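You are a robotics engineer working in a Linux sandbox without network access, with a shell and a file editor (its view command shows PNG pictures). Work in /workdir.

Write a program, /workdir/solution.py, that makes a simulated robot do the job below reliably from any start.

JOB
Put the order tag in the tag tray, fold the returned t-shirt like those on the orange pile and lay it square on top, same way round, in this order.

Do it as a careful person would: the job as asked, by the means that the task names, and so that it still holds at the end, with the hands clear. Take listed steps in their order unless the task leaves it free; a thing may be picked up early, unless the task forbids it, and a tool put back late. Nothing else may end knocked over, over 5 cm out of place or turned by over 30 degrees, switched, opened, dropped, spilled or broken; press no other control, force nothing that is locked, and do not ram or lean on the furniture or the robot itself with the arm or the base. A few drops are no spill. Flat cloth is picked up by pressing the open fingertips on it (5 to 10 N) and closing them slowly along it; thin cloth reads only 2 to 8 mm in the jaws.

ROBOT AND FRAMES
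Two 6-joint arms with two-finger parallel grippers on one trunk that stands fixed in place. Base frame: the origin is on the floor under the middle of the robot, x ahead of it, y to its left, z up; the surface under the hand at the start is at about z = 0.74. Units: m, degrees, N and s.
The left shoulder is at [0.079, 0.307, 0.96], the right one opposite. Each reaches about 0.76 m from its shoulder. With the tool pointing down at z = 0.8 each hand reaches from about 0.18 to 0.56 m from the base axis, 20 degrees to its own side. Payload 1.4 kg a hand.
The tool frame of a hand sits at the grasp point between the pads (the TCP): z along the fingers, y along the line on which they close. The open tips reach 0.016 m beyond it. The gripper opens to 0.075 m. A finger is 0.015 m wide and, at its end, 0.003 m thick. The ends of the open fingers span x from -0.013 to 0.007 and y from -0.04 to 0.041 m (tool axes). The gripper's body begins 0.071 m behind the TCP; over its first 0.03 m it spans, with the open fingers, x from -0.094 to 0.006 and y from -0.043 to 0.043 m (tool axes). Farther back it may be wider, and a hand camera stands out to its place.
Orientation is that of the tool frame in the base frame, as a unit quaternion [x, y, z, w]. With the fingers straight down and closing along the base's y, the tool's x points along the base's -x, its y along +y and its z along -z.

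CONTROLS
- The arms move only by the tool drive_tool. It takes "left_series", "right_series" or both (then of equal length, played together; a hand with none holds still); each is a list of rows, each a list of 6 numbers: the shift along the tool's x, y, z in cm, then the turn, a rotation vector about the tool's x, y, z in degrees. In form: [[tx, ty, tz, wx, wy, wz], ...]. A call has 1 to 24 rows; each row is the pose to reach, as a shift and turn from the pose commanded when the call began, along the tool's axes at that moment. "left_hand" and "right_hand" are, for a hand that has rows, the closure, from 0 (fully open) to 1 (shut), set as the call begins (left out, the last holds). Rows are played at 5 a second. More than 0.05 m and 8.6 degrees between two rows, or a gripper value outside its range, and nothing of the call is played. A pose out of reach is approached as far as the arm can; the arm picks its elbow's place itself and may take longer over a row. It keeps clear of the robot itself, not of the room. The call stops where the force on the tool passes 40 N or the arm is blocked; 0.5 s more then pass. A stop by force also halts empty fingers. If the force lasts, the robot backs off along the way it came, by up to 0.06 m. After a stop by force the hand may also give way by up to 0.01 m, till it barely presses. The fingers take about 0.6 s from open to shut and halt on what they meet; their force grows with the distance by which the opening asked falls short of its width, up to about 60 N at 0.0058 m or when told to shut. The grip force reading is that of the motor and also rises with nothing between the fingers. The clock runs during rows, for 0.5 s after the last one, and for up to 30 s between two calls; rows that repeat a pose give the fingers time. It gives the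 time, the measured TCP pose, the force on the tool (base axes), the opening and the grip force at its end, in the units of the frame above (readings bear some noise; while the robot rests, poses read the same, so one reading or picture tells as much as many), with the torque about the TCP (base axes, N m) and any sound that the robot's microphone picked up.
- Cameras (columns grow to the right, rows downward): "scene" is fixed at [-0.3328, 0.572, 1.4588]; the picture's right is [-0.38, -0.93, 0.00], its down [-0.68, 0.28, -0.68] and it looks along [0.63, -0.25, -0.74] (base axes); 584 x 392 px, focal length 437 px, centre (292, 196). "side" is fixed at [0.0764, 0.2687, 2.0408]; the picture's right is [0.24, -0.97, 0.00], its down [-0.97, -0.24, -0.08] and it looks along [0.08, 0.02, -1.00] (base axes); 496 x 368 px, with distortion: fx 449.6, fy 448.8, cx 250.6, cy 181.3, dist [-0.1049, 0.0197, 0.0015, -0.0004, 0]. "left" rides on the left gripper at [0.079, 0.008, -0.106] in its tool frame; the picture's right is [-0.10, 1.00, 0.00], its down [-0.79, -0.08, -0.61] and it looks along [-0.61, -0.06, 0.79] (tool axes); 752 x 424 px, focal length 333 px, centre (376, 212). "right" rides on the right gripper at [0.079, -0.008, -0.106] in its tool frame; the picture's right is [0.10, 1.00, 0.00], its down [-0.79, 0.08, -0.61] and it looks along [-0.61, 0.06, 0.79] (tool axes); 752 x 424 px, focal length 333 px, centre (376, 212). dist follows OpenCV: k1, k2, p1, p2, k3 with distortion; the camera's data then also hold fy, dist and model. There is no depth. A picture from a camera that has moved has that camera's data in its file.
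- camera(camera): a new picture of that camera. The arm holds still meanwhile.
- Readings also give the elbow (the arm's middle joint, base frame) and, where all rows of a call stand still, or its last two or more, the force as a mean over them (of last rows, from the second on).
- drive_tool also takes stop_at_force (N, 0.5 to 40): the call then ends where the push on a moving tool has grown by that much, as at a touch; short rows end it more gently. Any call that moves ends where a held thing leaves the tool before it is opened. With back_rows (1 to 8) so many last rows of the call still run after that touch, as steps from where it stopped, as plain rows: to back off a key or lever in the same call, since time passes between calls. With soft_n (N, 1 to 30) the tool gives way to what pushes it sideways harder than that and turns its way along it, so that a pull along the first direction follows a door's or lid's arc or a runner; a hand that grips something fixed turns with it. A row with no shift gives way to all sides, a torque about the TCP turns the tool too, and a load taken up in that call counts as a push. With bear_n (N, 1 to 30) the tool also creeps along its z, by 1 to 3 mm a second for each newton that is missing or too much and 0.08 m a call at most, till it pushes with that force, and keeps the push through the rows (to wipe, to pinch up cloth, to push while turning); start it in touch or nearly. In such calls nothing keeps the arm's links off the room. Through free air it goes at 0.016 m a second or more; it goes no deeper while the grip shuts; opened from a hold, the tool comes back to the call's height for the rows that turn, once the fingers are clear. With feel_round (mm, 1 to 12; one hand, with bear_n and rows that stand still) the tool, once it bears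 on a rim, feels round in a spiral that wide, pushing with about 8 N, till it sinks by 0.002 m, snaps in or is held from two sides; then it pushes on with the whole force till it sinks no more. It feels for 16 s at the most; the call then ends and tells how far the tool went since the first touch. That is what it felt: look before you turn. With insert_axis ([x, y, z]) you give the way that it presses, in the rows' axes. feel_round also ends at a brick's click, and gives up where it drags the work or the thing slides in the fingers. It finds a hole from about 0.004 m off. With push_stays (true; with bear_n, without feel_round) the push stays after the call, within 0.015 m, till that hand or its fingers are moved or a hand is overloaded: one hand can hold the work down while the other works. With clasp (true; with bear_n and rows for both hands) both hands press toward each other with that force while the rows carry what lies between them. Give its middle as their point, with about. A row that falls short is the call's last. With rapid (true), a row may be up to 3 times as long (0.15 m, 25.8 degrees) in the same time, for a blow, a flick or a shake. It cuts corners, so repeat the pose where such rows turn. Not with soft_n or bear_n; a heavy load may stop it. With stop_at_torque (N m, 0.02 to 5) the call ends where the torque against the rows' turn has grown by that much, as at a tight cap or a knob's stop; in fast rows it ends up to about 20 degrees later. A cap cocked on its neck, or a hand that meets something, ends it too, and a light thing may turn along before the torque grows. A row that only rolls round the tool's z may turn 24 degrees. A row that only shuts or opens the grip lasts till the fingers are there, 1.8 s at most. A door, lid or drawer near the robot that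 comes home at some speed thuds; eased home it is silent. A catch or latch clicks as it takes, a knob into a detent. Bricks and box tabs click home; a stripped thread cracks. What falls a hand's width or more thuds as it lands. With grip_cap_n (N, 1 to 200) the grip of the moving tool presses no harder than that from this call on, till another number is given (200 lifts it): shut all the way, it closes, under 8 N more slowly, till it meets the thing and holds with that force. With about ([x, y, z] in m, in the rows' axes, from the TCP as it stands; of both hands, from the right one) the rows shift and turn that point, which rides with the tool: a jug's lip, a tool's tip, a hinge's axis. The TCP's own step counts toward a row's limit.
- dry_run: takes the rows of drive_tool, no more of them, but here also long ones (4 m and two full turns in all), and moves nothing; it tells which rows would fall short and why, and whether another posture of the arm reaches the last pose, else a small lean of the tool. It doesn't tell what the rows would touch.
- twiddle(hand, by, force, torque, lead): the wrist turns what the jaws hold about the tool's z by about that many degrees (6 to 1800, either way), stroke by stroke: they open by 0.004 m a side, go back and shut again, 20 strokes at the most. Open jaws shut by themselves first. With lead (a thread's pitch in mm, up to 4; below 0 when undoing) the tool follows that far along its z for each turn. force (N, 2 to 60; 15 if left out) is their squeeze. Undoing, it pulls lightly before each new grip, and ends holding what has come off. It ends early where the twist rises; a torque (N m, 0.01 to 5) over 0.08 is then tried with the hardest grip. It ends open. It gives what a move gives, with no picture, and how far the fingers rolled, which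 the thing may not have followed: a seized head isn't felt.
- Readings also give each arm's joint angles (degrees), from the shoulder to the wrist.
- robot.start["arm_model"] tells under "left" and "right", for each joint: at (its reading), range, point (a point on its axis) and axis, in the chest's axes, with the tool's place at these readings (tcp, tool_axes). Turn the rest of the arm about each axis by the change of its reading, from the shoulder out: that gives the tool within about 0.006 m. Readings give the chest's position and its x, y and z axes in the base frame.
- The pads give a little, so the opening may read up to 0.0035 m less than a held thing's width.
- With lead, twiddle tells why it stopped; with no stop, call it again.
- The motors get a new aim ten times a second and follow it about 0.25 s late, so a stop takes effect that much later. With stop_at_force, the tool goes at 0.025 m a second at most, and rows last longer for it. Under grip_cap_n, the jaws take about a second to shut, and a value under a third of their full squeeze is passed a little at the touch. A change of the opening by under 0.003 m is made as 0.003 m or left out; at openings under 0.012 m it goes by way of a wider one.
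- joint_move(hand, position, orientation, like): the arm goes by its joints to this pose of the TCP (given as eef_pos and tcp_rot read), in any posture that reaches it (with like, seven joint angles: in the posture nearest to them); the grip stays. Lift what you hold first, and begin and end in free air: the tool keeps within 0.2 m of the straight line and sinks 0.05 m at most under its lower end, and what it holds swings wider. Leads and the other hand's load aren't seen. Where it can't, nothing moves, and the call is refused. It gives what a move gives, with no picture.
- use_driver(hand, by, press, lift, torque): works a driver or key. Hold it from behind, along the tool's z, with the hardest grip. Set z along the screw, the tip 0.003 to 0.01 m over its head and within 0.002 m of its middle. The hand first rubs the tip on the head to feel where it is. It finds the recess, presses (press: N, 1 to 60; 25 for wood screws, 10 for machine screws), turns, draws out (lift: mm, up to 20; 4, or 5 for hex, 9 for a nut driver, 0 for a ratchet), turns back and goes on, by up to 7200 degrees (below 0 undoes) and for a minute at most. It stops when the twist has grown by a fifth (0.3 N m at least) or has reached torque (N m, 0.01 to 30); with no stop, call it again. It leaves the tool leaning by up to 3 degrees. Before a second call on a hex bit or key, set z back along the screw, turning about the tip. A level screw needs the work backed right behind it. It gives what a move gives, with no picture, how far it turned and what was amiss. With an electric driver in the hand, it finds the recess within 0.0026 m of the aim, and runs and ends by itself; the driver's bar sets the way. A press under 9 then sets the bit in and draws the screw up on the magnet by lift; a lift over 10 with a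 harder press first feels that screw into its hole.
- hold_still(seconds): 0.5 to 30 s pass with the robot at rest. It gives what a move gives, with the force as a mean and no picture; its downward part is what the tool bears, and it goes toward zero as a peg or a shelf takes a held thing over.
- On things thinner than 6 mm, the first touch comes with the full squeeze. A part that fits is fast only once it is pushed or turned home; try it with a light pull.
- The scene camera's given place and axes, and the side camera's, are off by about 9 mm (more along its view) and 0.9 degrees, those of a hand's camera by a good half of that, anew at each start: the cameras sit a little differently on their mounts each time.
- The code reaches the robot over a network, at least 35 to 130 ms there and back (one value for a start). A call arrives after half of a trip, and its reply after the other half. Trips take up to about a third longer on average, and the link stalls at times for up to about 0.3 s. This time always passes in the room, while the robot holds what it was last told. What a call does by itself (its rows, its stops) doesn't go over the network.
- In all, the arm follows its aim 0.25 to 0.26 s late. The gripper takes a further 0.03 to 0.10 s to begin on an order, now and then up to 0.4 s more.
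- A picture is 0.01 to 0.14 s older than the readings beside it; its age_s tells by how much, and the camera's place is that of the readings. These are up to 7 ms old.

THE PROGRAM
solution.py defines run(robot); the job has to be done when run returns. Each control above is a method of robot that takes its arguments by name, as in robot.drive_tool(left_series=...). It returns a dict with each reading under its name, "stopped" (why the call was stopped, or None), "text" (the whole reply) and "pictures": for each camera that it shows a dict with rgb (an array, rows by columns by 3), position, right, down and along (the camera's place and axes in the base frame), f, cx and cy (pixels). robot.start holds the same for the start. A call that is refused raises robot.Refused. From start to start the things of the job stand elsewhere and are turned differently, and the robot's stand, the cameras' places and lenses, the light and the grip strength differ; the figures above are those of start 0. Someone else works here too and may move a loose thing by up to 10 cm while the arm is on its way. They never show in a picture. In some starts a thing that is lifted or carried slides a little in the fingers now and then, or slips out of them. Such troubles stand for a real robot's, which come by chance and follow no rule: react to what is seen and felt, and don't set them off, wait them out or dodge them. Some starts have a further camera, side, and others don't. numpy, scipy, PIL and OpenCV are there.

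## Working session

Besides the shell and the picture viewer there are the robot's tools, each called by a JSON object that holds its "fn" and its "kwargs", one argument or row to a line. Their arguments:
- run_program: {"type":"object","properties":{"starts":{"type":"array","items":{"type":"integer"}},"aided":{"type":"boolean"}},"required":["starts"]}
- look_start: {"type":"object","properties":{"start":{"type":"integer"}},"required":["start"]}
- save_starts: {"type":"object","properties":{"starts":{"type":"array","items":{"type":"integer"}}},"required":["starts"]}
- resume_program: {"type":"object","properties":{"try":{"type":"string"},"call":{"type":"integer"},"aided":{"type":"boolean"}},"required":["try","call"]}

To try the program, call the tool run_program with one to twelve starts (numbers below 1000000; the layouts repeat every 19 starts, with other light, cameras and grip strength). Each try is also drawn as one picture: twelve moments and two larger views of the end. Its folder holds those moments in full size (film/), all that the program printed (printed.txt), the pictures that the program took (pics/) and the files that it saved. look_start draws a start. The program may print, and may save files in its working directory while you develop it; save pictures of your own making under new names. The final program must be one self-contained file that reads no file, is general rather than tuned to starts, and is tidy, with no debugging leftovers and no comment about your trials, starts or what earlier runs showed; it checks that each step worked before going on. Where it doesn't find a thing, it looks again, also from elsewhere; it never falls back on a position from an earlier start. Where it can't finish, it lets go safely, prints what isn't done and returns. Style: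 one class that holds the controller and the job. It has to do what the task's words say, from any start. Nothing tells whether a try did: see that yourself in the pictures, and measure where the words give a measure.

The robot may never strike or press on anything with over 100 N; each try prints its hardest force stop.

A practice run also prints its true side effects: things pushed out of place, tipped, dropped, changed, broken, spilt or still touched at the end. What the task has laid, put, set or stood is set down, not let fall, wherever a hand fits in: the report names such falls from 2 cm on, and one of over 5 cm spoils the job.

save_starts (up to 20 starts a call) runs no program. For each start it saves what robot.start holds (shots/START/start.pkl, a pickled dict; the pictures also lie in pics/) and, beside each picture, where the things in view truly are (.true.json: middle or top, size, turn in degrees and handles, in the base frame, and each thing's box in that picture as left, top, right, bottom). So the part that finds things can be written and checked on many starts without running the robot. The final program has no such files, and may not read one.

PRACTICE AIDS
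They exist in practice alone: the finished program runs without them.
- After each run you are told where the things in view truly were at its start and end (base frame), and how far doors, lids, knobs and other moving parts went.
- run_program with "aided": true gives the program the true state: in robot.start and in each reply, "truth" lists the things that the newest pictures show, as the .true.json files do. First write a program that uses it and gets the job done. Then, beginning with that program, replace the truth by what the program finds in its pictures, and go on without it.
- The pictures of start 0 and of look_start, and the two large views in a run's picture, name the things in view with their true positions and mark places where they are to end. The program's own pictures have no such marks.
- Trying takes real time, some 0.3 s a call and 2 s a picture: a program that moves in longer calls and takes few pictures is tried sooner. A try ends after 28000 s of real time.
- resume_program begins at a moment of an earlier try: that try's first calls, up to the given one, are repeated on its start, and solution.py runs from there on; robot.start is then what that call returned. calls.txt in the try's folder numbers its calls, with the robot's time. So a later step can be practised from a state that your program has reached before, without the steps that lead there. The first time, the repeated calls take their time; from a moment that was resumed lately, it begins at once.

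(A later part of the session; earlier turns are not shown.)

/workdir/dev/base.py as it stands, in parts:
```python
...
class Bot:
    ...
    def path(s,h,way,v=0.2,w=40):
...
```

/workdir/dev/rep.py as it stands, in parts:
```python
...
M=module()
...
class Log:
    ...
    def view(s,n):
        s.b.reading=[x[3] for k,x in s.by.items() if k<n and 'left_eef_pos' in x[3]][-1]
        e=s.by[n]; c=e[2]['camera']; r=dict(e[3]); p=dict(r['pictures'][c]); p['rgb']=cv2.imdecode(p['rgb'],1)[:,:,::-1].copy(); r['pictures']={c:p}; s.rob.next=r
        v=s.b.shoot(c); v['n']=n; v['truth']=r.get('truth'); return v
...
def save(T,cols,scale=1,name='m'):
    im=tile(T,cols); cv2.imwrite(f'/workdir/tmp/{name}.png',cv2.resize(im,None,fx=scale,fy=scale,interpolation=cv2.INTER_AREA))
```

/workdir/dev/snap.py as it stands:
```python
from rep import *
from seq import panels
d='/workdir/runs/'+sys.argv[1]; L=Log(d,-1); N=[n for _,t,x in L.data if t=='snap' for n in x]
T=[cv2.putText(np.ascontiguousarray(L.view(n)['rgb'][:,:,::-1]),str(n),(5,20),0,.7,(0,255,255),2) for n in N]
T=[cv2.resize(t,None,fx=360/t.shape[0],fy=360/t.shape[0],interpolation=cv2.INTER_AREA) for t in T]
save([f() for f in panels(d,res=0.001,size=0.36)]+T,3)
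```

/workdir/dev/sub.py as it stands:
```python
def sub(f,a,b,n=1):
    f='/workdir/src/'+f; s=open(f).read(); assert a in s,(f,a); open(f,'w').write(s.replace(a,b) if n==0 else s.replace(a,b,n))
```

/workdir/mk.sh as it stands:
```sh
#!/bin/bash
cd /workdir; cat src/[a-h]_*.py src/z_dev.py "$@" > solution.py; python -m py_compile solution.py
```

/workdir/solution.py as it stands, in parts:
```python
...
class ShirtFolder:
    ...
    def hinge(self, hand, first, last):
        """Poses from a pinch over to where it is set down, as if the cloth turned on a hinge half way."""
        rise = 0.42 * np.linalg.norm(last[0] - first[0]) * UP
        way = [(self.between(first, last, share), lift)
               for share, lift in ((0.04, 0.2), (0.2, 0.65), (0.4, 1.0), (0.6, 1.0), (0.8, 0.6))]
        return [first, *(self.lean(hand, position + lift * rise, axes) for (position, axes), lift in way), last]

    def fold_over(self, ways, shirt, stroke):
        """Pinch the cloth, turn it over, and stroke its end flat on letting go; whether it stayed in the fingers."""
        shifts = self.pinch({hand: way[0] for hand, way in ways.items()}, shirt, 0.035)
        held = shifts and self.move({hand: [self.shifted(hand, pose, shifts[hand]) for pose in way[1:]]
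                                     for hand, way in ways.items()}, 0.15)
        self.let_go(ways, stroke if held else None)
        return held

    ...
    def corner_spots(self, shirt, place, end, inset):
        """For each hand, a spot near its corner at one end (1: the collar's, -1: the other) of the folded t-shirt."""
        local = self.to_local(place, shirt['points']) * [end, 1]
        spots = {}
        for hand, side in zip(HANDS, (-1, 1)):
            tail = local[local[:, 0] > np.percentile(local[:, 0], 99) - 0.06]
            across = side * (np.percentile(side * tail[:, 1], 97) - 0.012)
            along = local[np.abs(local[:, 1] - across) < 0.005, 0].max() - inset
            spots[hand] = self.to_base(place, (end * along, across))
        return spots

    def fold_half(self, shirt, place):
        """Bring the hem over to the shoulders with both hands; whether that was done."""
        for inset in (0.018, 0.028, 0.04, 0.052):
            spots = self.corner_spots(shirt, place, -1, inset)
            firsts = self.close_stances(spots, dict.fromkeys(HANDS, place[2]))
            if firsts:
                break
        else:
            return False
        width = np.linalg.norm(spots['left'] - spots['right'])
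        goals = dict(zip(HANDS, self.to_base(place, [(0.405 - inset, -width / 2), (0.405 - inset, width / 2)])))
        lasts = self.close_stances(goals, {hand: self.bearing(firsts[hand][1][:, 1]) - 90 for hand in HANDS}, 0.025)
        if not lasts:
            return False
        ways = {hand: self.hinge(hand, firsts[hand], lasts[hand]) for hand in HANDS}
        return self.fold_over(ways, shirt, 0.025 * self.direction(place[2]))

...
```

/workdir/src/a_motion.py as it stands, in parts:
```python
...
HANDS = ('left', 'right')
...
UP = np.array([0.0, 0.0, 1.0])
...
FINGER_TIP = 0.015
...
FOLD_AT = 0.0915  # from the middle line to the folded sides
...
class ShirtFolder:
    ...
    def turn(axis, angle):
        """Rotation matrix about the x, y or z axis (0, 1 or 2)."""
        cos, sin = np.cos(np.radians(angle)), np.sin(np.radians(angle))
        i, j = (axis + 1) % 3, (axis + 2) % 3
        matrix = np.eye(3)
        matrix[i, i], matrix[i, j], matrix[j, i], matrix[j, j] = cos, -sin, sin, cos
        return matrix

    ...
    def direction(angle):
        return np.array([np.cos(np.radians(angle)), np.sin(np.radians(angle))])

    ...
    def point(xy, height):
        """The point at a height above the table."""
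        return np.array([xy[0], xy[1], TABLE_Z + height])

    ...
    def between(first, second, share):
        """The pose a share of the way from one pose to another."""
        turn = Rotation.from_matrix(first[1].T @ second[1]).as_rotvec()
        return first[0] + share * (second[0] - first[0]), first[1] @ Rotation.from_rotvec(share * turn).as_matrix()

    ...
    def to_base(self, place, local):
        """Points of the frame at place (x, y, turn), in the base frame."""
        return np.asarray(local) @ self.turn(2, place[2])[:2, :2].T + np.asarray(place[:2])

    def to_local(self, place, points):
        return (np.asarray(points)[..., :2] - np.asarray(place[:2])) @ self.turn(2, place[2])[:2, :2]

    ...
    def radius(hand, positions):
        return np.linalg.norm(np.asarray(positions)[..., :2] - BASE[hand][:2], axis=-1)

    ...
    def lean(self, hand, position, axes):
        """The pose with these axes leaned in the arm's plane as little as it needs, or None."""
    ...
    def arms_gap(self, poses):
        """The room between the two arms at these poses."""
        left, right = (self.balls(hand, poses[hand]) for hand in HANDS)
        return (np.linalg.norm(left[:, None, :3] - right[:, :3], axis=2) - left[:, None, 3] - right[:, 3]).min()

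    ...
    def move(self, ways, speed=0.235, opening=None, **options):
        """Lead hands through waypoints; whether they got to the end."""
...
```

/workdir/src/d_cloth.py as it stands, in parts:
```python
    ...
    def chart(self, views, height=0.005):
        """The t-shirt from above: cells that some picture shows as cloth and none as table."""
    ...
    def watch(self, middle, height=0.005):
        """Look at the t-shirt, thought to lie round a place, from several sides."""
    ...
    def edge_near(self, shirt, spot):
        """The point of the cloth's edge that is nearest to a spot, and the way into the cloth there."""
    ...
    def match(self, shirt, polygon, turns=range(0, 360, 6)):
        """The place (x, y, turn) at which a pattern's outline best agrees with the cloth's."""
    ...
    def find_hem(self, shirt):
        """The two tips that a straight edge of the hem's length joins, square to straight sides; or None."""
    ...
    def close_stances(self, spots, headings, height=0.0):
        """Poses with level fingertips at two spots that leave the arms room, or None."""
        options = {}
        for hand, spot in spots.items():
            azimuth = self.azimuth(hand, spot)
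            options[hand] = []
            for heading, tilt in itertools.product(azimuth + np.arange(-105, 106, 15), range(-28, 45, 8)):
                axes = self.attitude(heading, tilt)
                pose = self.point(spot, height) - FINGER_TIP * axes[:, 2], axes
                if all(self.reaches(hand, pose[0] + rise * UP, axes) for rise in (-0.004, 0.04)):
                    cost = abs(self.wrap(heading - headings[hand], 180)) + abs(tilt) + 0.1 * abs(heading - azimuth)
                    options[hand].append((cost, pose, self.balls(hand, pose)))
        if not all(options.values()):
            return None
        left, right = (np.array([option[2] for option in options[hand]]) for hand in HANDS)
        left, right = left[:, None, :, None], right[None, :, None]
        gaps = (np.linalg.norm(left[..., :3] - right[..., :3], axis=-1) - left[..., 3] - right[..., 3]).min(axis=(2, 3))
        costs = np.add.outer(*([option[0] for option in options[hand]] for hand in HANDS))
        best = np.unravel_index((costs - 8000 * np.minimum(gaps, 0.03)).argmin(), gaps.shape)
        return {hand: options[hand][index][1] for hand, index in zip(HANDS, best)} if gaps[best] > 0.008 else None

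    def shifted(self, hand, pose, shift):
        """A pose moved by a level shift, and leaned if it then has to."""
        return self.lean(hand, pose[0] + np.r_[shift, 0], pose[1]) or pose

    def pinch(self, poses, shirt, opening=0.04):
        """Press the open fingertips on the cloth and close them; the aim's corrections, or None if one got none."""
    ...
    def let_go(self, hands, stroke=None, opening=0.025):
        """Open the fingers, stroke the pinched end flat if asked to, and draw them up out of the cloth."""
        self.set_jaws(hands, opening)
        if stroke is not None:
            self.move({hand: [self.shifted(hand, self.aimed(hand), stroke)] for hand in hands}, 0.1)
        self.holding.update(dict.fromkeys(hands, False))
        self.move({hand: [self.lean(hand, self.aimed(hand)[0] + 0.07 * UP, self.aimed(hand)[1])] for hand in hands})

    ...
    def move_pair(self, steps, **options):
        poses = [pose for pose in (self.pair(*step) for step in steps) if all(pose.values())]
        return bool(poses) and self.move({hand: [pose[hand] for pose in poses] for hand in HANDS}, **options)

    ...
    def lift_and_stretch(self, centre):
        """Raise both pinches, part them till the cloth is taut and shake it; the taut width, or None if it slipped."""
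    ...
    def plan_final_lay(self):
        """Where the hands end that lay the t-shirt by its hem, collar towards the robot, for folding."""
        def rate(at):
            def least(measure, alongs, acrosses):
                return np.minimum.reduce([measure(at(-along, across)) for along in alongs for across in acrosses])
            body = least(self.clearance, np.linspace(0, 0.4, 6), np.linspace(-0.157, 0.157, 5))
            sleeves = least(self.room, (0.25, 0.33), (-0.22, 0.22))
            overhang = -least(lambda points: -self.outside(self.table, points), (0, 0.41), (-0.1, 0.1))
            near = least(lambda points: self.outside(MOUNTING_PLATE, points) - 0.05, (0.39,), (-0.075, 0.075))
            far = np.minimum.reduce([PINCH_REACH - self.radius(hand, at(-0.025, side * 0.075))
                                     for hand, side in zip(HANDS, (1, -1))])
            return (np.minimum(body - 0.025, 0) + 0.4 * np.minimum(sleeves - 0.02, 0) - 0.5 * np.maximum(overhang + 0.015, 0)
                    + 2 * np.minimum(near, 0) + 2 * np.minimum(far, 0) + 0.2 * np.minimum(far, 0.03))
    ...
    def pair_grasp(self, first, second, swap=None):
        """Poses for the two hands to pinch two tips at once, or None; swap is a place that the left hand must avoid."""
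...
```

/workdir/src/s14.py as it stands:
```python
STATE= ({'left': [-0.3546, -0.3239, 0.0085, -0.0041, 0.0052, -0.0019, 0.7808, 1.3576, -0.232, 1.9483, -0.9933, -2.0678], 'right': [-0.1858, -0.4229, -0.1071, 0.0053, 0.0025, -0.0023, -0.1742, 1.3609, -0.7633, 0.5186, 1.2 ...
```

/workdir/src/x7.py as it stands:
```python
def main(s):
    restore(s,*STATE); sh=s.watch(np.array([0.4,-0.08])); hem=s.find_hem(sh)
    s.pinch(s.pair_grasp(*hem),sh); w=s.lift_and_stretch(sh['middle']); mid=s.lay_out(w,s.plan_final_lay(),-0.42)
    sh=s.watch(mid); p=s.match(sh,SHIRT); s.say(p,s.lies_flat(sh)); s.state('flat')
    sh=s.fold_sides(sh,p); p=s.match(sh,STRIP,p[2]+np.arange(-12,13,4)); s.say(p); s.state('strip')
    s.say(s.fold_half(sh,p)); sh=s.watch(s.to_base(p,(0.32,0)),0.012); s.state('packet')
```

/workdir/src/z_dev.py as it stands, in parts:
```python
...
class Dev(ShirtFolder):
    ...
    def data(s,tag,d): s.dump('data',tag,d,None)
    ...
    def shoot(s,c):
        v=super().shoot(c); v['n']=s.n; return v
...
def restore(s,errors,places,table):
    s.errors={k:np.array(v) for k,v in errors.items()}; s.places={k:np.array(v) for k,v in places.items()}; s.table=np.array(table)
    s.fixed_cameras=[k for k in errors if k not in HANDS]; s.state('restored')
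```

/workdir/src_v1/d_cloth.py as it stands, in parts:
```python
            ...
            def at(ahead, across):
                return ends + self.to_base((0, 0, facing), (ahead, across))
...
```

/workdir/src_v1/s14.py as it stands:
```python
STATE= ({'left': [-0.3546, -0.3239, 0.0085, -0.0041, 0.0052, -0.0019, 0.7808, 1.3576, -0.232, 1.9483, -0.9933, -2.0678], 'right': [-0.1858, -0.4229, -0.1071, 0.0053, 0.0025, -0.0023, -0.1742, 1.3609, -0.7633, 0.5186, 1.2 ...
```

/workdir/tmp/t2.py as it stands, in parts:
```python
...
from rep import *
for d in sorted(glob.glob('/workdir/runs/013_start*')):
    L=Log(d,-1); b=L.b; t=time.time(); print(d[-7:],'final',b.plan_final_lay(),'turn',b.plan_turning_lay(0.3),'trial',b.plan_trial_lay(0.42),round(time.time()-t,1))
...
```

View /workdir/tmp/m.png

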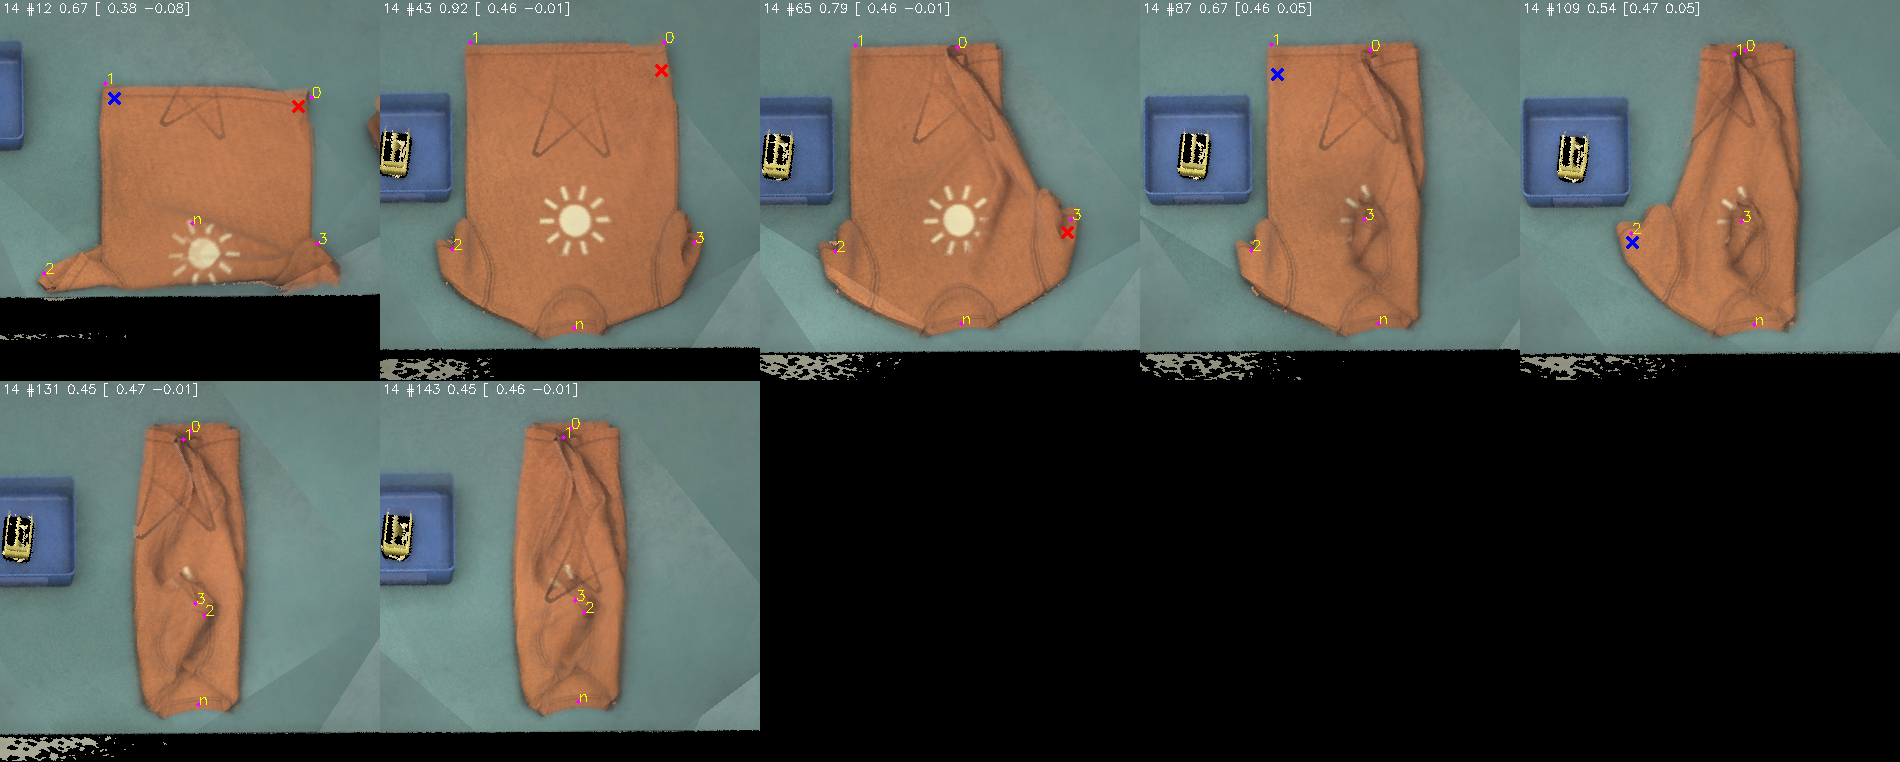

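```bash
cd /workdir/dev && export OMP_NUM_THREADS=1 && cat > pics.py <<'E'
"""pics.py RUN_startN n1,n2,... [cols] [scale]: logged pictures at or after these calls"""
from rep import *
L=Log('/workdir/runs/'+sys.argv[1],-1); N=[min(k for k in L.shots if k>=int(n)) for n in sys.argv[2].split(',')]
T=[cv2.putText(np.ascontiguousarray(L.view(n)['rgb'][:,:,::-1]),str(n),(5,20),0,.7,(0,255,255),2) for n in N]
save(T,int(sys.argv[3]) if len(sys.argv)>3 else 2,float(sys.argv[4]) if len(sys.argv)>4 else 1)
E
python -c "
from rep import *
L=Log('/workdir/runs/021_start14',-1); print([(n,L.by[n][2]['camera']) for n in L.shots if n>40])"; python pics.py 021_start14 45,62,122,128
```

```text
[(42, 'scene'), (43, 'side'), (45, 'right'), (55, 'left'), (57, 'left'), (60, 'right'), (62, 'right'), (64, 'scene'), (65, 'side'), (67, 'right'), (77, 'left'), (79, 'left'), (82, 'right'), (84, 'right'), (86, 'scene'), (87, 'side'), (89, 'left'), (99, 'left'), (101, 'left'), (104, 'right'), (106, 'right'), (108, 'scene'), (109, 'side'), (111, 'left'), (121, 'left'), (123, 'left'), (126, 'right'), (128, 'right'), (130, 'scene'), (131, 'side'), (133, 'left'), (135, 'left'), (138, 'right'), (140, 'right'), (142, 'scene'), (143, 'side')]
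```

View /workdir/tmp/m.png

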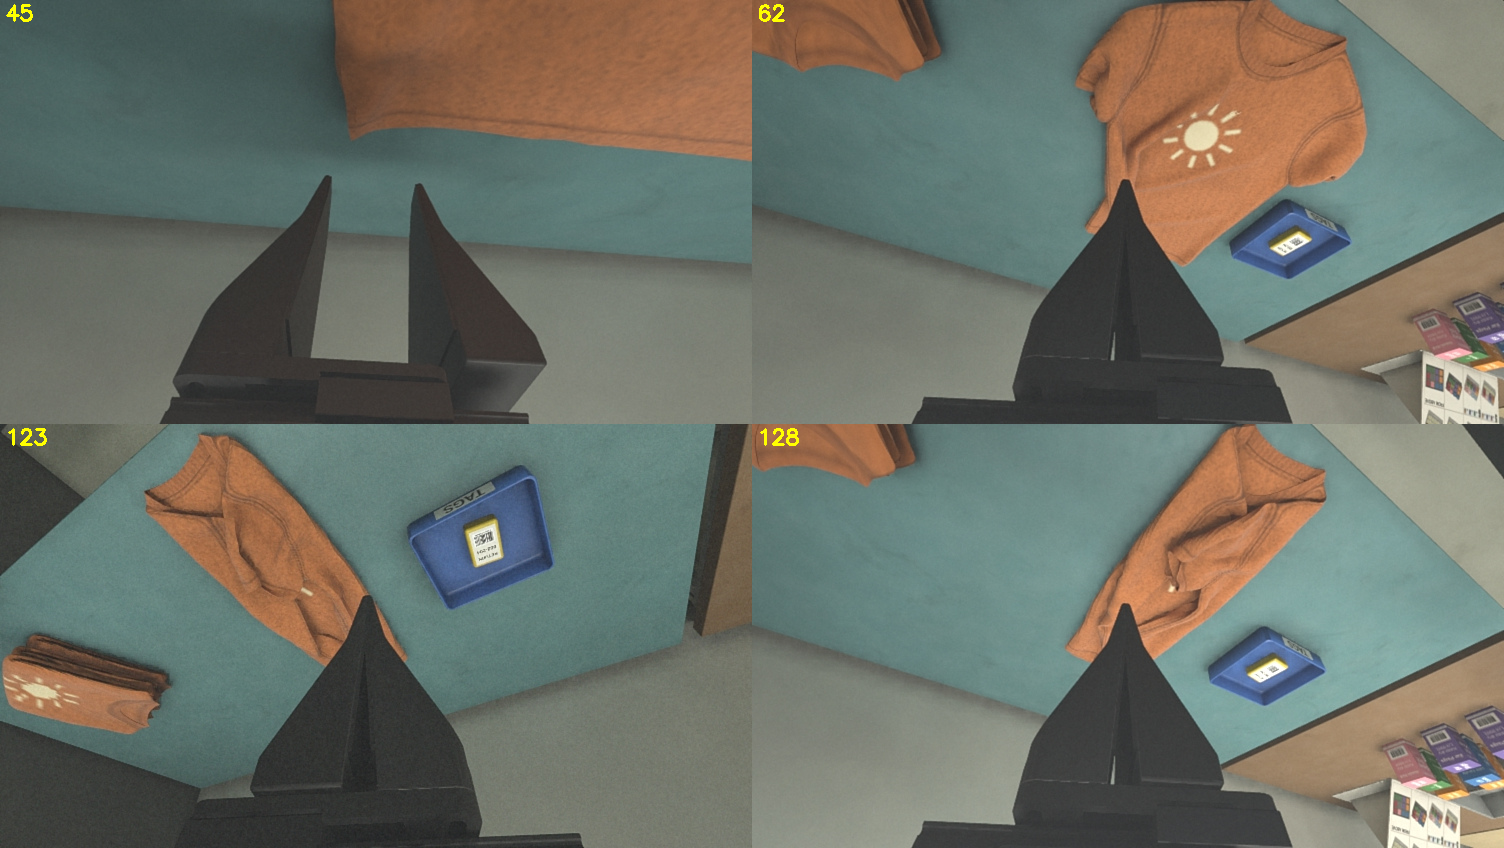

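```bash
cd /workdir && cat > src/e_fold.py <<'E'

    # ------------------------------------------------------------------- folding

    def hinge(self, hand, first, last):
        """Poses from a pinch over to where it is set down, as if the cloth turned on a hinge half way."""
        rise = 0.42 * np.linalg.norm(last[0] - first[0]) * UP
        way = [(self.between(first, last, share), lift)
               for share, lift in ((0.04, 0.2), (0.2, 0.65), (0.4, 1.0), (0.6, 1.0), (0.8, 0.6))]
        return [first, *(self.lean(hand, position + lift * rise, axes) for (position, axes), lift in way), last]

    def passable(self, ways):
        """Whether the hands reach all their waypoints and leave each other room there."""
        return all(map(all, ways.values())) and (
            len(ways) == 1 or all(self.arms_gap(dict(zip(ways, poses))) > 0.004 for poses in zip(*ways.values())))

    def plan_fold(self, spots, goals, onward, rest):
        """Waypoints for one or both hands that turn the cloth over, from spots to goals, in a direction; or None."""
        firsts = self.close_stances(spots, dict.fromkeys(spots, onward + 90))
        for angle in (45, 30, 15, 0, None) if firsts else ():
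            if angle is None:
                lasts = self.close_stances(goals, dict.fromkeys(goals, onward + 90), rest) or {None: None}
            else:
                tip = self.turn(2, onward) @ self.turn(1, angle) @ self.turn(2, -onward)
                lasts = {hand: self.lean(hand, self.point(goals[hand], rest + angle / 6000)
                                         - FINGER_TIP * tip @ axes[:, 2], tip @ axes) for hand, (_, axes) in firsts.items()}
            if all(lasts.values()):
                ways = {hand: self.hinge(hand, firsts[hand], lasts[hand]) for hand in spots}
                if self.passable(ways):
                    return ways
        return None

    def fold_over(self, ways, shirt, onward, opening):
        """Pinch the cloth, turn it over, and stroke its end flat on letting go; whether it stayed in the fingers."""
        shifts = self.pinch({hand: way[0] for hand, way in ways.items()}, shirt, opening)
        held = shifts and self.move({hand: [self.shifted(hand, pose, shifts[hand]) for pose in way[1:]]
                                     for hand, way in ways.items()}, 0.15)
        self.let_go(ways, 0.03 * self.direction(onward) if held else None, 0.02)
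        return held

    def mirrored(self, shirt, place, side, along, crease):
        """The spot to pinch on a side's edge, at a distance from the hem, and where it goes to fold on a crease."""
        local = self.to_local(place, shirt['outline'])
        near = local[np.abs(local[:, 0] - along) < 0.006]
        edge, inward = self.edge_near(shirt, self.to_base(place, near[(side * near[:, 1]).argmax()]))
        along, across = self.to_local(place, edge) * [1, side]
        return edge + 0.011 * inward, self.to_base(place, (along, side * (2 * crease - across + 0.022)))

    def fold_side(self, shirt, place, side, crease):
        """Fold in what sticks out on one side, with both hands if they reach; False if nothing does."""
        along, across = (self.to_local(place, shirt['points']) * [1, side]).T
        hem, moves = np.percentile(along, 0.5), []
        if across[along < hem + 0.06].max() > crease + 0.035:
            moves.append(self.mirrored(shirt, place, side, hem + 0.025, crease - 0.004))
        along, across = along[along > hem + 0.06], across[along > hem + 0.06]
        if across.max() > crease + 0.035:
            moves.append(self.mirrored(shirt, place, side, along[across > across.max() - 0.03].mean(), crease))
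        onward = place[2] - 90 * side
        choices = [dict(zip(hands, moves)) for hands in (HANDS, HANDS[::-1]) if len(moves) == 2]
        choices += [{hand: move} for move in moves for hand in sorted(HANDS, key=lambda hand: self.radius(hand, move[0]))]
        for choice in choices:
            ways = self.plan_fold(*({hand: move[part] for hand, move in choice.items()} for part in (0, 1)), onward, 0.014)
            if ways:
                self.fold_over(ways, shirt, onward, 0.028)
                break
        return bool(moves)

    def fold_sides(self, shirt, place):
        """Fold in both sides till only a strip is left; its chart, or None."""
        crease = FOLD_AT
        for side in (1, -1):
            for _ in range(5):
                if not self.fold_side(shirt, place, side, crease):
                    break
                shirt = self.watch(shirt['middle'])
            else:
                return None
            folded = np.percentile(side * self.to_local(place, shirt['points'])[:, 1], 98)
            crease = FOLD_AT + np.clip(FOLD_AT - folded, -0.008, 0.008)
        return shirt

    def corner_spots(self, shirt, place, end, inset):
        """For each hand, a spot near its corner at one end (1: the collar's, -1: the other) of the folded t-shirt."""
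        local = self.to_local(place, shirt['points']) * [end, 1]
        spots = {}
        for hand, side in zip(HANDS, (-1, 1)):
            tail = local[local[:, 0] > np.percentile(local[:, 0], 99) - 0.06]
            across = side * (np.percentile(side * tail[:, 1], 97) - 0.01)
            along = local[np.abs(local[:, 1] - across) < 0.005, 0].max() - inset
            spots[hand] = self.to_base(place, (end * along, across))
        return spots

    def fold_half(self, shirt, place):
        """Bring the hem over to the shoulders with both hands; whether that was done."""
        for inset in (0.015, 0.025, 0.038, 0.05):
            spots = self.corner_spots(shirt, place, -1, inset)
            goals = {hand: self.to_base(place, (0.405 - inset, self.to_local(place, spot)[1]))
                     for hand, spot in spots.items()}
            ways = self.plan_fold(spots, goals, place[2], 0.025)
            if ways:
                return self.fold_over(ways, shirt, place[2], 0.035)
        return False
E
cat > /tmp/t.py <<'E'
import sys; sys.path.insert(0,'/workdir/dev')
from sub import sub
sub('d_cloth.py','''        if not all(options.values()):
            return None
        left, right''','''        if not all(options.values()):
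            return None
        if len(options) == 1:
            return {hand: min(choice, key=lambda option: option[0])[1] for hand, choice in options.items()}
        left, right''')
sub('d_cloth.py','Poses with level fingertips at two spots that leave the arms room, or None.','Poses with level fingertips at a spot for each hand that leave the arms room, or None.')
sub('d_cloth.py',"np.linspace(0, 0.4, 6), np.linspace(-0.157","np.linspace(-0.02, 0.38, 6), np.linspace(-0.157")
sub('d_cloth.py',"(0.25, 0.33), (-0.22, 0.22))","(0.23, 0.31), (-0.22, 0.22))")
sub('d_cloth.py',"(0, 0.41), (-0.1, 0.1))","(0, 0.39), (-0.1, 0.1))")
sub('d_cloth.py',"(0.39,), (-0.075, 0.075))","(0.37,), (-0.075, 0.075))")
sub('d_cloth.py',"at(-0.025, side * 0.075)","at(0, side * 0.075)")
E
python /tmp/t.py; ./mk.sh src/s14.py src/x7.py
cat > tmp/t3.py <<'E'
import sys,time; sys.path.insert(0,'/workdir/dev')
from rep import *
L=Log('/workdir/runs/021_start14',-1); b=L.b; print(b.plan_final_lay())
X=[x for n,t,x in L.data if t=='shirt']
def fo(ways,*a):
    for h,w in ways.items(): print('  ',h,w[0][0],w[0][1][:,2],w[0][1][:,1],'->',w[-1][0],w[-1][1][:,2])
    if len(ways)==2: print('  gaps',np.array([b.arms_gap(dict(zip(ways,p))) for p in zip(*ways.values())]))
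b.fold_over=fo
def mv(sh,d):
    sh=dict(sh)
    for k in('grid','points','outline','middle'): sh[k]=sh[k]+d
    return sh
for d in([-0.025,0],[-0.045,-0.07]):
    sh=mv(b.chart([L.view(k) for k in X[1]['views']]),d); p=b.match(sh,M.SHIRT)
    for side in(1,-1): t=time.time(); b.fold_side(sh,p,side,0.0915); print(time.time()-t)
    sh=mv(b.chart([L.view(k) for k in X[-1]['views']]),d); print(b.fold_half(sh,p))
E
OMP_NUM_THREADS=1 python tmp/t3.py
```

```text
[ 0.63 -0.01  0.  ]
   right [ 0.615 -0.153  0.752] [ 0.509  0.294 -0.809] [-0.501  0.866  0.   ] -> [ 0.616 -0.049  0.773] [ 0.721 -0.27  -0.638]
   left [ 0.345 -0.194  0.752] [ 0.511 -0.29  -0.809] [0.493 0.87  0.   ] -> [ 0.342 -0.008  0.767] [ 0.453 -0.705 -0.546]
  gaps [0.03  0.029 0.039 0.054 0.049 0.062 0.074]
0.07189559936523438
   left [0.611 0.139 0.753] [ 0.469 -0.009 -0.883] [0.019 1.    0.   ] -> [0.612 0.027 0.769] [ 0.667  0.121 -0.735]
   right [0.318 0.171 0.752] [ 0.505  0.301 -0.809] [-0.513  0.858  0.   ] -> [ 0.318 -0.014  0.767] [ 0.502  0.501 -0.705]
  gaps [0.029 0.028 0.041 0.066 0.074 0.091 0.115]
0.03336906433105469
   left [0.626 0.058 0.752] [ 0.461 -0.365 -0.809] [0.621 0.784 0.   ] -> [0.269 0.051 0.78 ] [-0.02  -0.207 -0.978]
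   right [ 0.625 -0.072  0.752] [ 0.359  0.466 -0.809] [-0.792  0.61   0.   ] -> [ 0.271 -0.078  0.777] [-0.027  0.587 -0.809]
  gaps [0.008 0.011 0.021 0.034 0.048 0.053 0.044]
None
   right [ 0.596 -0.222  0.753] [ 0.43   0.187 -0.883] [-0.399  0.917  0.   ] -> [ 0.597 -0.117  0.773] [ 0.582 -0.442 -0.683]
   left [ 0.327 -0.262  0.752] [ 0.383 -0.446 -0.809] [0.758 0.652 0.   ] -> [ 0.324 -0.076  0.765] [ 0.282 -0.734 -0.617]
  gaps [0.03  0.026 0.027 0.036 0.051 0.066 0.071]
0.06627154350280762
   left [0.591 0.07  0.753] [ 0.465 -0.067 -0.883] [0.144 0.99  0.   ] -> [ 0.592 -0.042  0.77 ] [ 0.697  0.012 -0.717]
   right [0.3   0.101 0.753] [ 0.339  0.325 -0.883] [-0.693  0.721  0.   ] -> [ 0.3   -0.084  0.768] [ 0.336  0.543 -0.77 ]
  gaps [0.038 0.04  0.054 0.073 0.086 0.102 0.108]
0.052152156829833984
   left [ 0.593 -0.011  0.752] [ 0.412 -0.419 -0.809] [0.713 0.701 0.   ] -> [ 0.264 -0.012  0.776] [-0.156 -0.677 -0.719]
   right [ 0.595 -0.144  0.752] [ 0.132  0.573 -0.809] [-0.975  0.224  0.   ] -> [ 0.263 -0.14   0.78 ] [ 0.008  0.069 -0.998]
  gaps [0.047 0.048 0.052 0.058 0.063 0.054 0.043]
None
```

{"fn": "resume_program", "kwargs": {
  "try": "013_start14",
  "call": 165,
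  "aided": true
}}

```text
start 14: the program ran to its end; ended at 460 s after 145 calls; force stops 0; side effects: none; picture: runs/022_start14/film.png
truly, at the start (base frame, m): order tag middle [0.307, 0.264, 0.749], turned -46.0 degrees; tray top [0.52, 0.24, 0.744], turned -90.0 degrees; returned t-shirt middle [0.52, -0.15, 0.762], its own corners (two of the hem, then the upper outer ends) [[0.465, -0.158, 0.743], [0.525, -0.146, 0.742], [0.533, -0.219, 0.741], [0.51, -0.027, 0.741]], the middle of its top edge [0.574, -0.13, 0.742], 22% lying open; tag tray middle [0.52, 0.24, 0.757], turned -90.0 degrees; folded orange t-shirt middle [0.431, -0.463, 0.792], turned -66.0 degrees; folded orange t-shirt middle [0.437, -0.473, 0.771], turned -65.0 degrees; folded orange t-shirt middle [0.44, -0.463, 0.75], turned -68.0 degrees
truly, at the end (base frame, m): order tag middle [0.518, 0.245, 0.753], turned -96.0 degrees; tray top [0.52, 0.24, 0.744], turned -90.0 degrees; returned t-shirt middle [0.347, -0.014, 0.754], its own corners (two of the hem, then the upper outer ends) [[0.275, -0.046, 0.79], [0.283, 0.028, 0.778], [0.308, 0.013, 0.754], [0.362, -0.066, 0.761]], the middle of its top edge [0.25, -0.015, 0.742], 25% lying open; folded orange t-shirt middle [0.431, -0.463, 0.792], turned -66.0 degrees; folded orange t-shirt middle [0.437, -0.473, 0.771], turned -65.0 degrees; folded orange t-shirt middle [0.44, -0.463, 0.75], turned -68.0 degrees; ear plug box middle [0.38, 0.773, 0.783], turned -88.0 degrees
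```

```bash
cd /workdir/dev && export OMP_NUM_THREADS=1 && cat ../runs/022_start14/trace.txt | cut -c1-200; python seq.py 022 14 1,9 0.0012 0.57
```

```text
[12] t=242/12 shirt area 0.101 open 0.67
[20] t=257/49 pinch left [0.514 0.037] shift [-4.  2.] miss [ 4. -2. -3.] tilt 20 w 0.002
[20] t=257/49 pinch right [ 0.509 -0.241] shift [-1.  2.] miss [-0.  5. -5.] tilt 4 w 0.003
[25] t=265/80 lay 0.297 [ 0.63 -0.01  0.  ] -0.42
[43] t=294/141 shirt area 0.139 open 0.9
[43] t=294/142 [ 6.54000e-01 -9.00000e-03  1.80306e+02] [ 6.54000e-01 -9.00000e-03  1.80306e+02]
[52] t=314/179 pinch right [ 0.624 -0.151] shift [-8. -0.] miss [12.  4. -2.] tilt 36 w 0.003
[52] t=314/179 pinch left [ 0.342 -0.183] shift [-0. -7.] miss [ 9. -6.  4.] tilt 36 w 0.0
[67] t=334/203 shirt area 0.139 open 0.9
[76] t=353/236 pinch right [ 0.619 -0.151] shift [-10.  -0.] miss [12.  3. -3.] tilt 36 w 0.003
[76] t=353/236 pinch left [ 0.355 -0.184] shift [-6. -7.] miss [ 6. -5.  4.] tilt 36 w 0.001
[93] t=377/284 shirt area 0.107 open 0.71
[103] t=398/316 pinch left [0.619 0.131] shift [-7.  2.] miss [ 9. -0. -3.] tilt 28 w 0.002
[103] t=398/316 pinch right [0.313 0.162] shift [ 5. 10.] miss [4. 4. 6.] tilt 36 w 0.003
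[119] t=417/350 shirt area 0.077 open 0.51
[119] t=417/350 [ 6.58000e-01 -7.00000e-03  1.81495e+02]
[129] t=440/380 pinch left [0.627 0.074] shift [-2.  4.] miss [12. -7. -2.] tilt 36 w 0.003
[129] t=440/380 pinch right [ 0.634 -0.091] shift [-6. -5.] miss [ 8. 11. -2.] tilt 36 w 0.002
[132] t=446/411 STOP stopped in row 2 (left hand): the arm was blocked (arm near the other arm); the commanded pose is now the measured one
[132] t=446/411 SHORT left cmd [0.248 0.056 0.783] read [0.278 0.056 0.788] 22.347 [0.0, -1.3, -1.8]
[132] t=446/411 SHORT right cmd [ 0.247 -0.109  0.781] read [ 0.274 -0.107  0.783] 15.789 [0.5, 0.4, -1.6]
[133] t=447/415 True
[145] t=460/427 shirt area 0.036 open 0.25
[145] t=460/427 end
```

View /workdir/tmp/m.png

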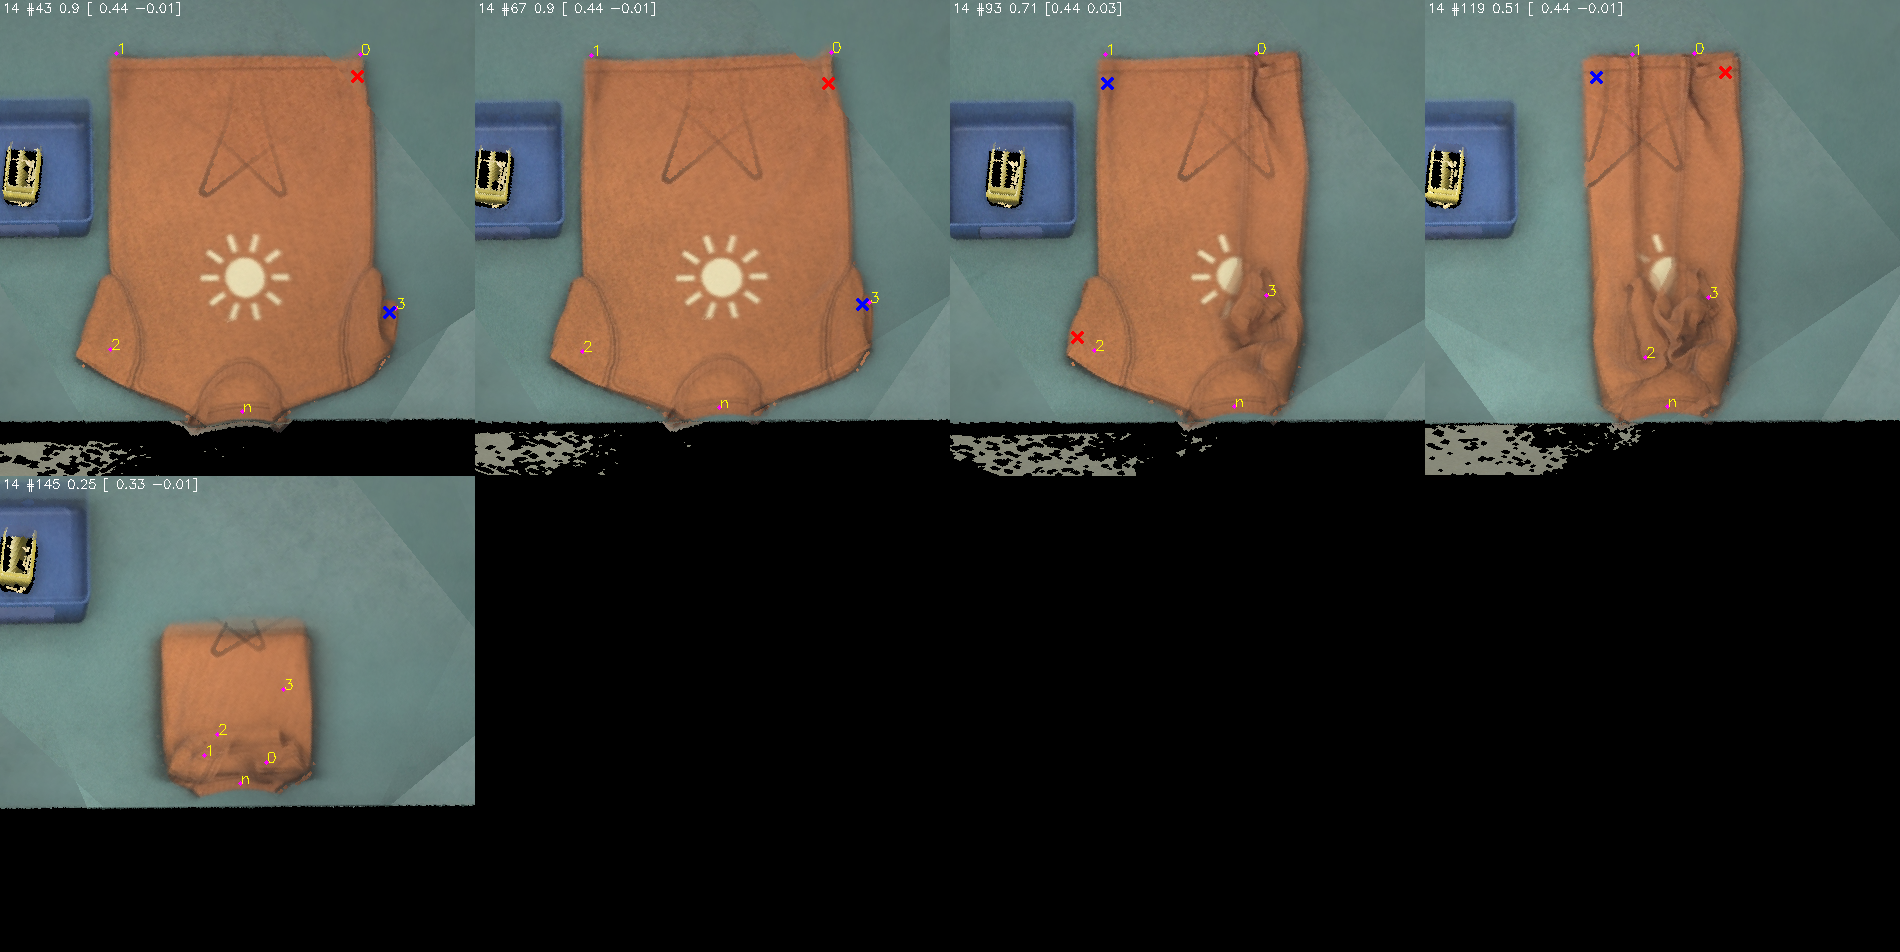

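```bash
cd /workdir && cat > src/x8.py <<'E'
def snap(s,*c): s.data('snap',[s.shoot(x)['n'] for x in c])
def main(s):
    restore(s,*STATE); mid=np.array([0.44,0.0]); end=np.array([0.63,-0.01]); way=np.array([-1.0,0])
    for var in ('plain','edge','drag'):
        sh=s.watch(mid); hem=s.find_hem(sh)
        if not s.pinch(s.pair_grasp(*hem),sh): s.let_go(HANDS); continue
        w=s.lift_and_stretch(sh['middle']); P=lambda x,h:((x,-0.01),0,w,h)
        if var=='plain':
            snap(s,'scene','left'); s.move_pair([P(0.24,0.49),P(0.24,0.44),P(0.33,0.32)],speed=0.15); snap(s,'scene')
            s.move_pair([P(0.605,0.028),P(0.63,0.02)],speed=0.18)
        if var=='edge':
            s.move_pair([P(0.2,0.5),P(0.2,0.3)],speed=0.15); snap(s,'scene')
            s.move_pair([P(0.3,0.12),P(0.4,0.05)],speed=0.15); snap(s,'scene')
            s.move_pair([P(0.605,0.028),P(0.63,0.02)],speed=0.18)
        if var=='drag':
            s.move_pair([P(0.2,0.5),P(0.2,0.5)],speed=0.15); snap(s,'scene')
            s.move_pair([P(0.22,0.44),P(0.42,0.17),P(0.605,0.04)],speed=0.6); s.move_pair([P(0.63,0.02)],speed=0.15)
        s.let_go(HANDS,-0.025*way)
    s.watch(mid)
E
./mk.sh src/s14.py src/x8.py; sed -i 's/save(\[f() for f in panels(d,res=0.001,size=0.36)\]+T,3)/sz=float(sys.argv[2]) if len(sys.argv)>2 else 0.36; save([f() for f in panels(d,res=sz\/360,size=sz)]+T,3)/' dev/snap.py
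```

```text
(no output)
```

{"fn": "resume_program", "kwargs": {
  "try": "022_start14",
  "call": 208,
  "aided": true
}}

```text
start 14: the program ran to its end; ended at 359 s after 45 calls; force stops 0; side effects: none; picture: runs/023_start14/film.png
truly, at the start (base frame, m): order tag middle [0.307, 0.264, 0.749], turned -46.0 degrees; tray top [0.52, 0.24, 0.744], turned -90.0 degrees; returned t-shirt middle [0.52, -0.15, 0.762], its own corners (two of the hem, then the upper outer ends) [[0.465, -0.158, 0.743], [0.525, -0.146, 0.742], [0.533, -0.219, 0.741], [0.51, -0.027, 0.741]], the middle of its top edge [0.574, -0.13, 0.742], 22% lying open; tag tray middle [0.52, 0.24, 0.757], turned -90.0 degrees; folded orange t-shirt middle [0.431, -0.463, 0.792], turned -66.0 degrees; folded orange t-shirt middle [0.437, -0.473, 0.771], turned -65.0 degrees; folded orange t-shirt middle [0.44, -0.463, 0.75], turned -68.0 degrees
truly, at the end (base frame, m): order tag middle [0.518, 0.245, 0.753], turned -96.0 degrees; tray top [0.52, 0.24, 0.744], turned -90.0 degrees; returned t-shirt middle [0.434, -0.021, 0.745], its own corners (two of the hem, then the upper outer ends) [[0.652, -0.145, 0.742], [0.663, 0.124, 0.742], [0.315, 0.145, 0.741], [0.355, -0.19, 0.741]], the middle of its top edge [0.234, -0.013, 0.742], 89% lying open; folded orange t-shirt middle [0.431, -0.463, 0.792], turned -66.0 degrees; folded orange t-shirt middle [0.437, -0.473, 0.771], turned -65.0 degrees; folded orange t-shirt middle [0.44, -0.463, 0.75], turned -68.0 degrees; ear plug box middle [0.38, 0.773, 0.783], turned -88.0 degrees
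```

```bash
cd /workdir/dev && export OMP_NUM_THREADS=1 && cat ../runs/023_start14/trace.txt | cut -c1-200; head -3 ../runs/022_start14/calls.txt | cut -c1-150; python snap.py 023_start14 0.6
```

```text
[12] t=308/12 shirt area 0.14 open 0.9
[20] t=323/62 pinch left [0.63 0.13] shift [-7.  1.] miss [19. -5. -5.] tilt 36 w 0.002
[20] t=323/62 pinch right [ 0.633 -0.14 ] shift [-9.  1.] miss [15.  4. -3.] tilt 36 w 0.004
[45] t=358/176 shirt area 0.136 open 0.89
[45] t=358/177 Traceback (most recent call last):
  File "solution.py", line 1314, in run
    try: main(s)
         ~~~~^^^
  File "solution.py", line 1326, in main
    if not s.pinch(s.pair_grasp(*hem),sh): s.let_go(HANDS); continue
                   ~~~~~~~~~~~~^^^^^^
TypeError: <run_path>.ShirtFolder.pair_grasp() argument after * must be an iterable, not NoneType

[45] t=358/177 end
1 2.5 s drive_tool
2 2.6 s camera
3 2.8 s camera
```

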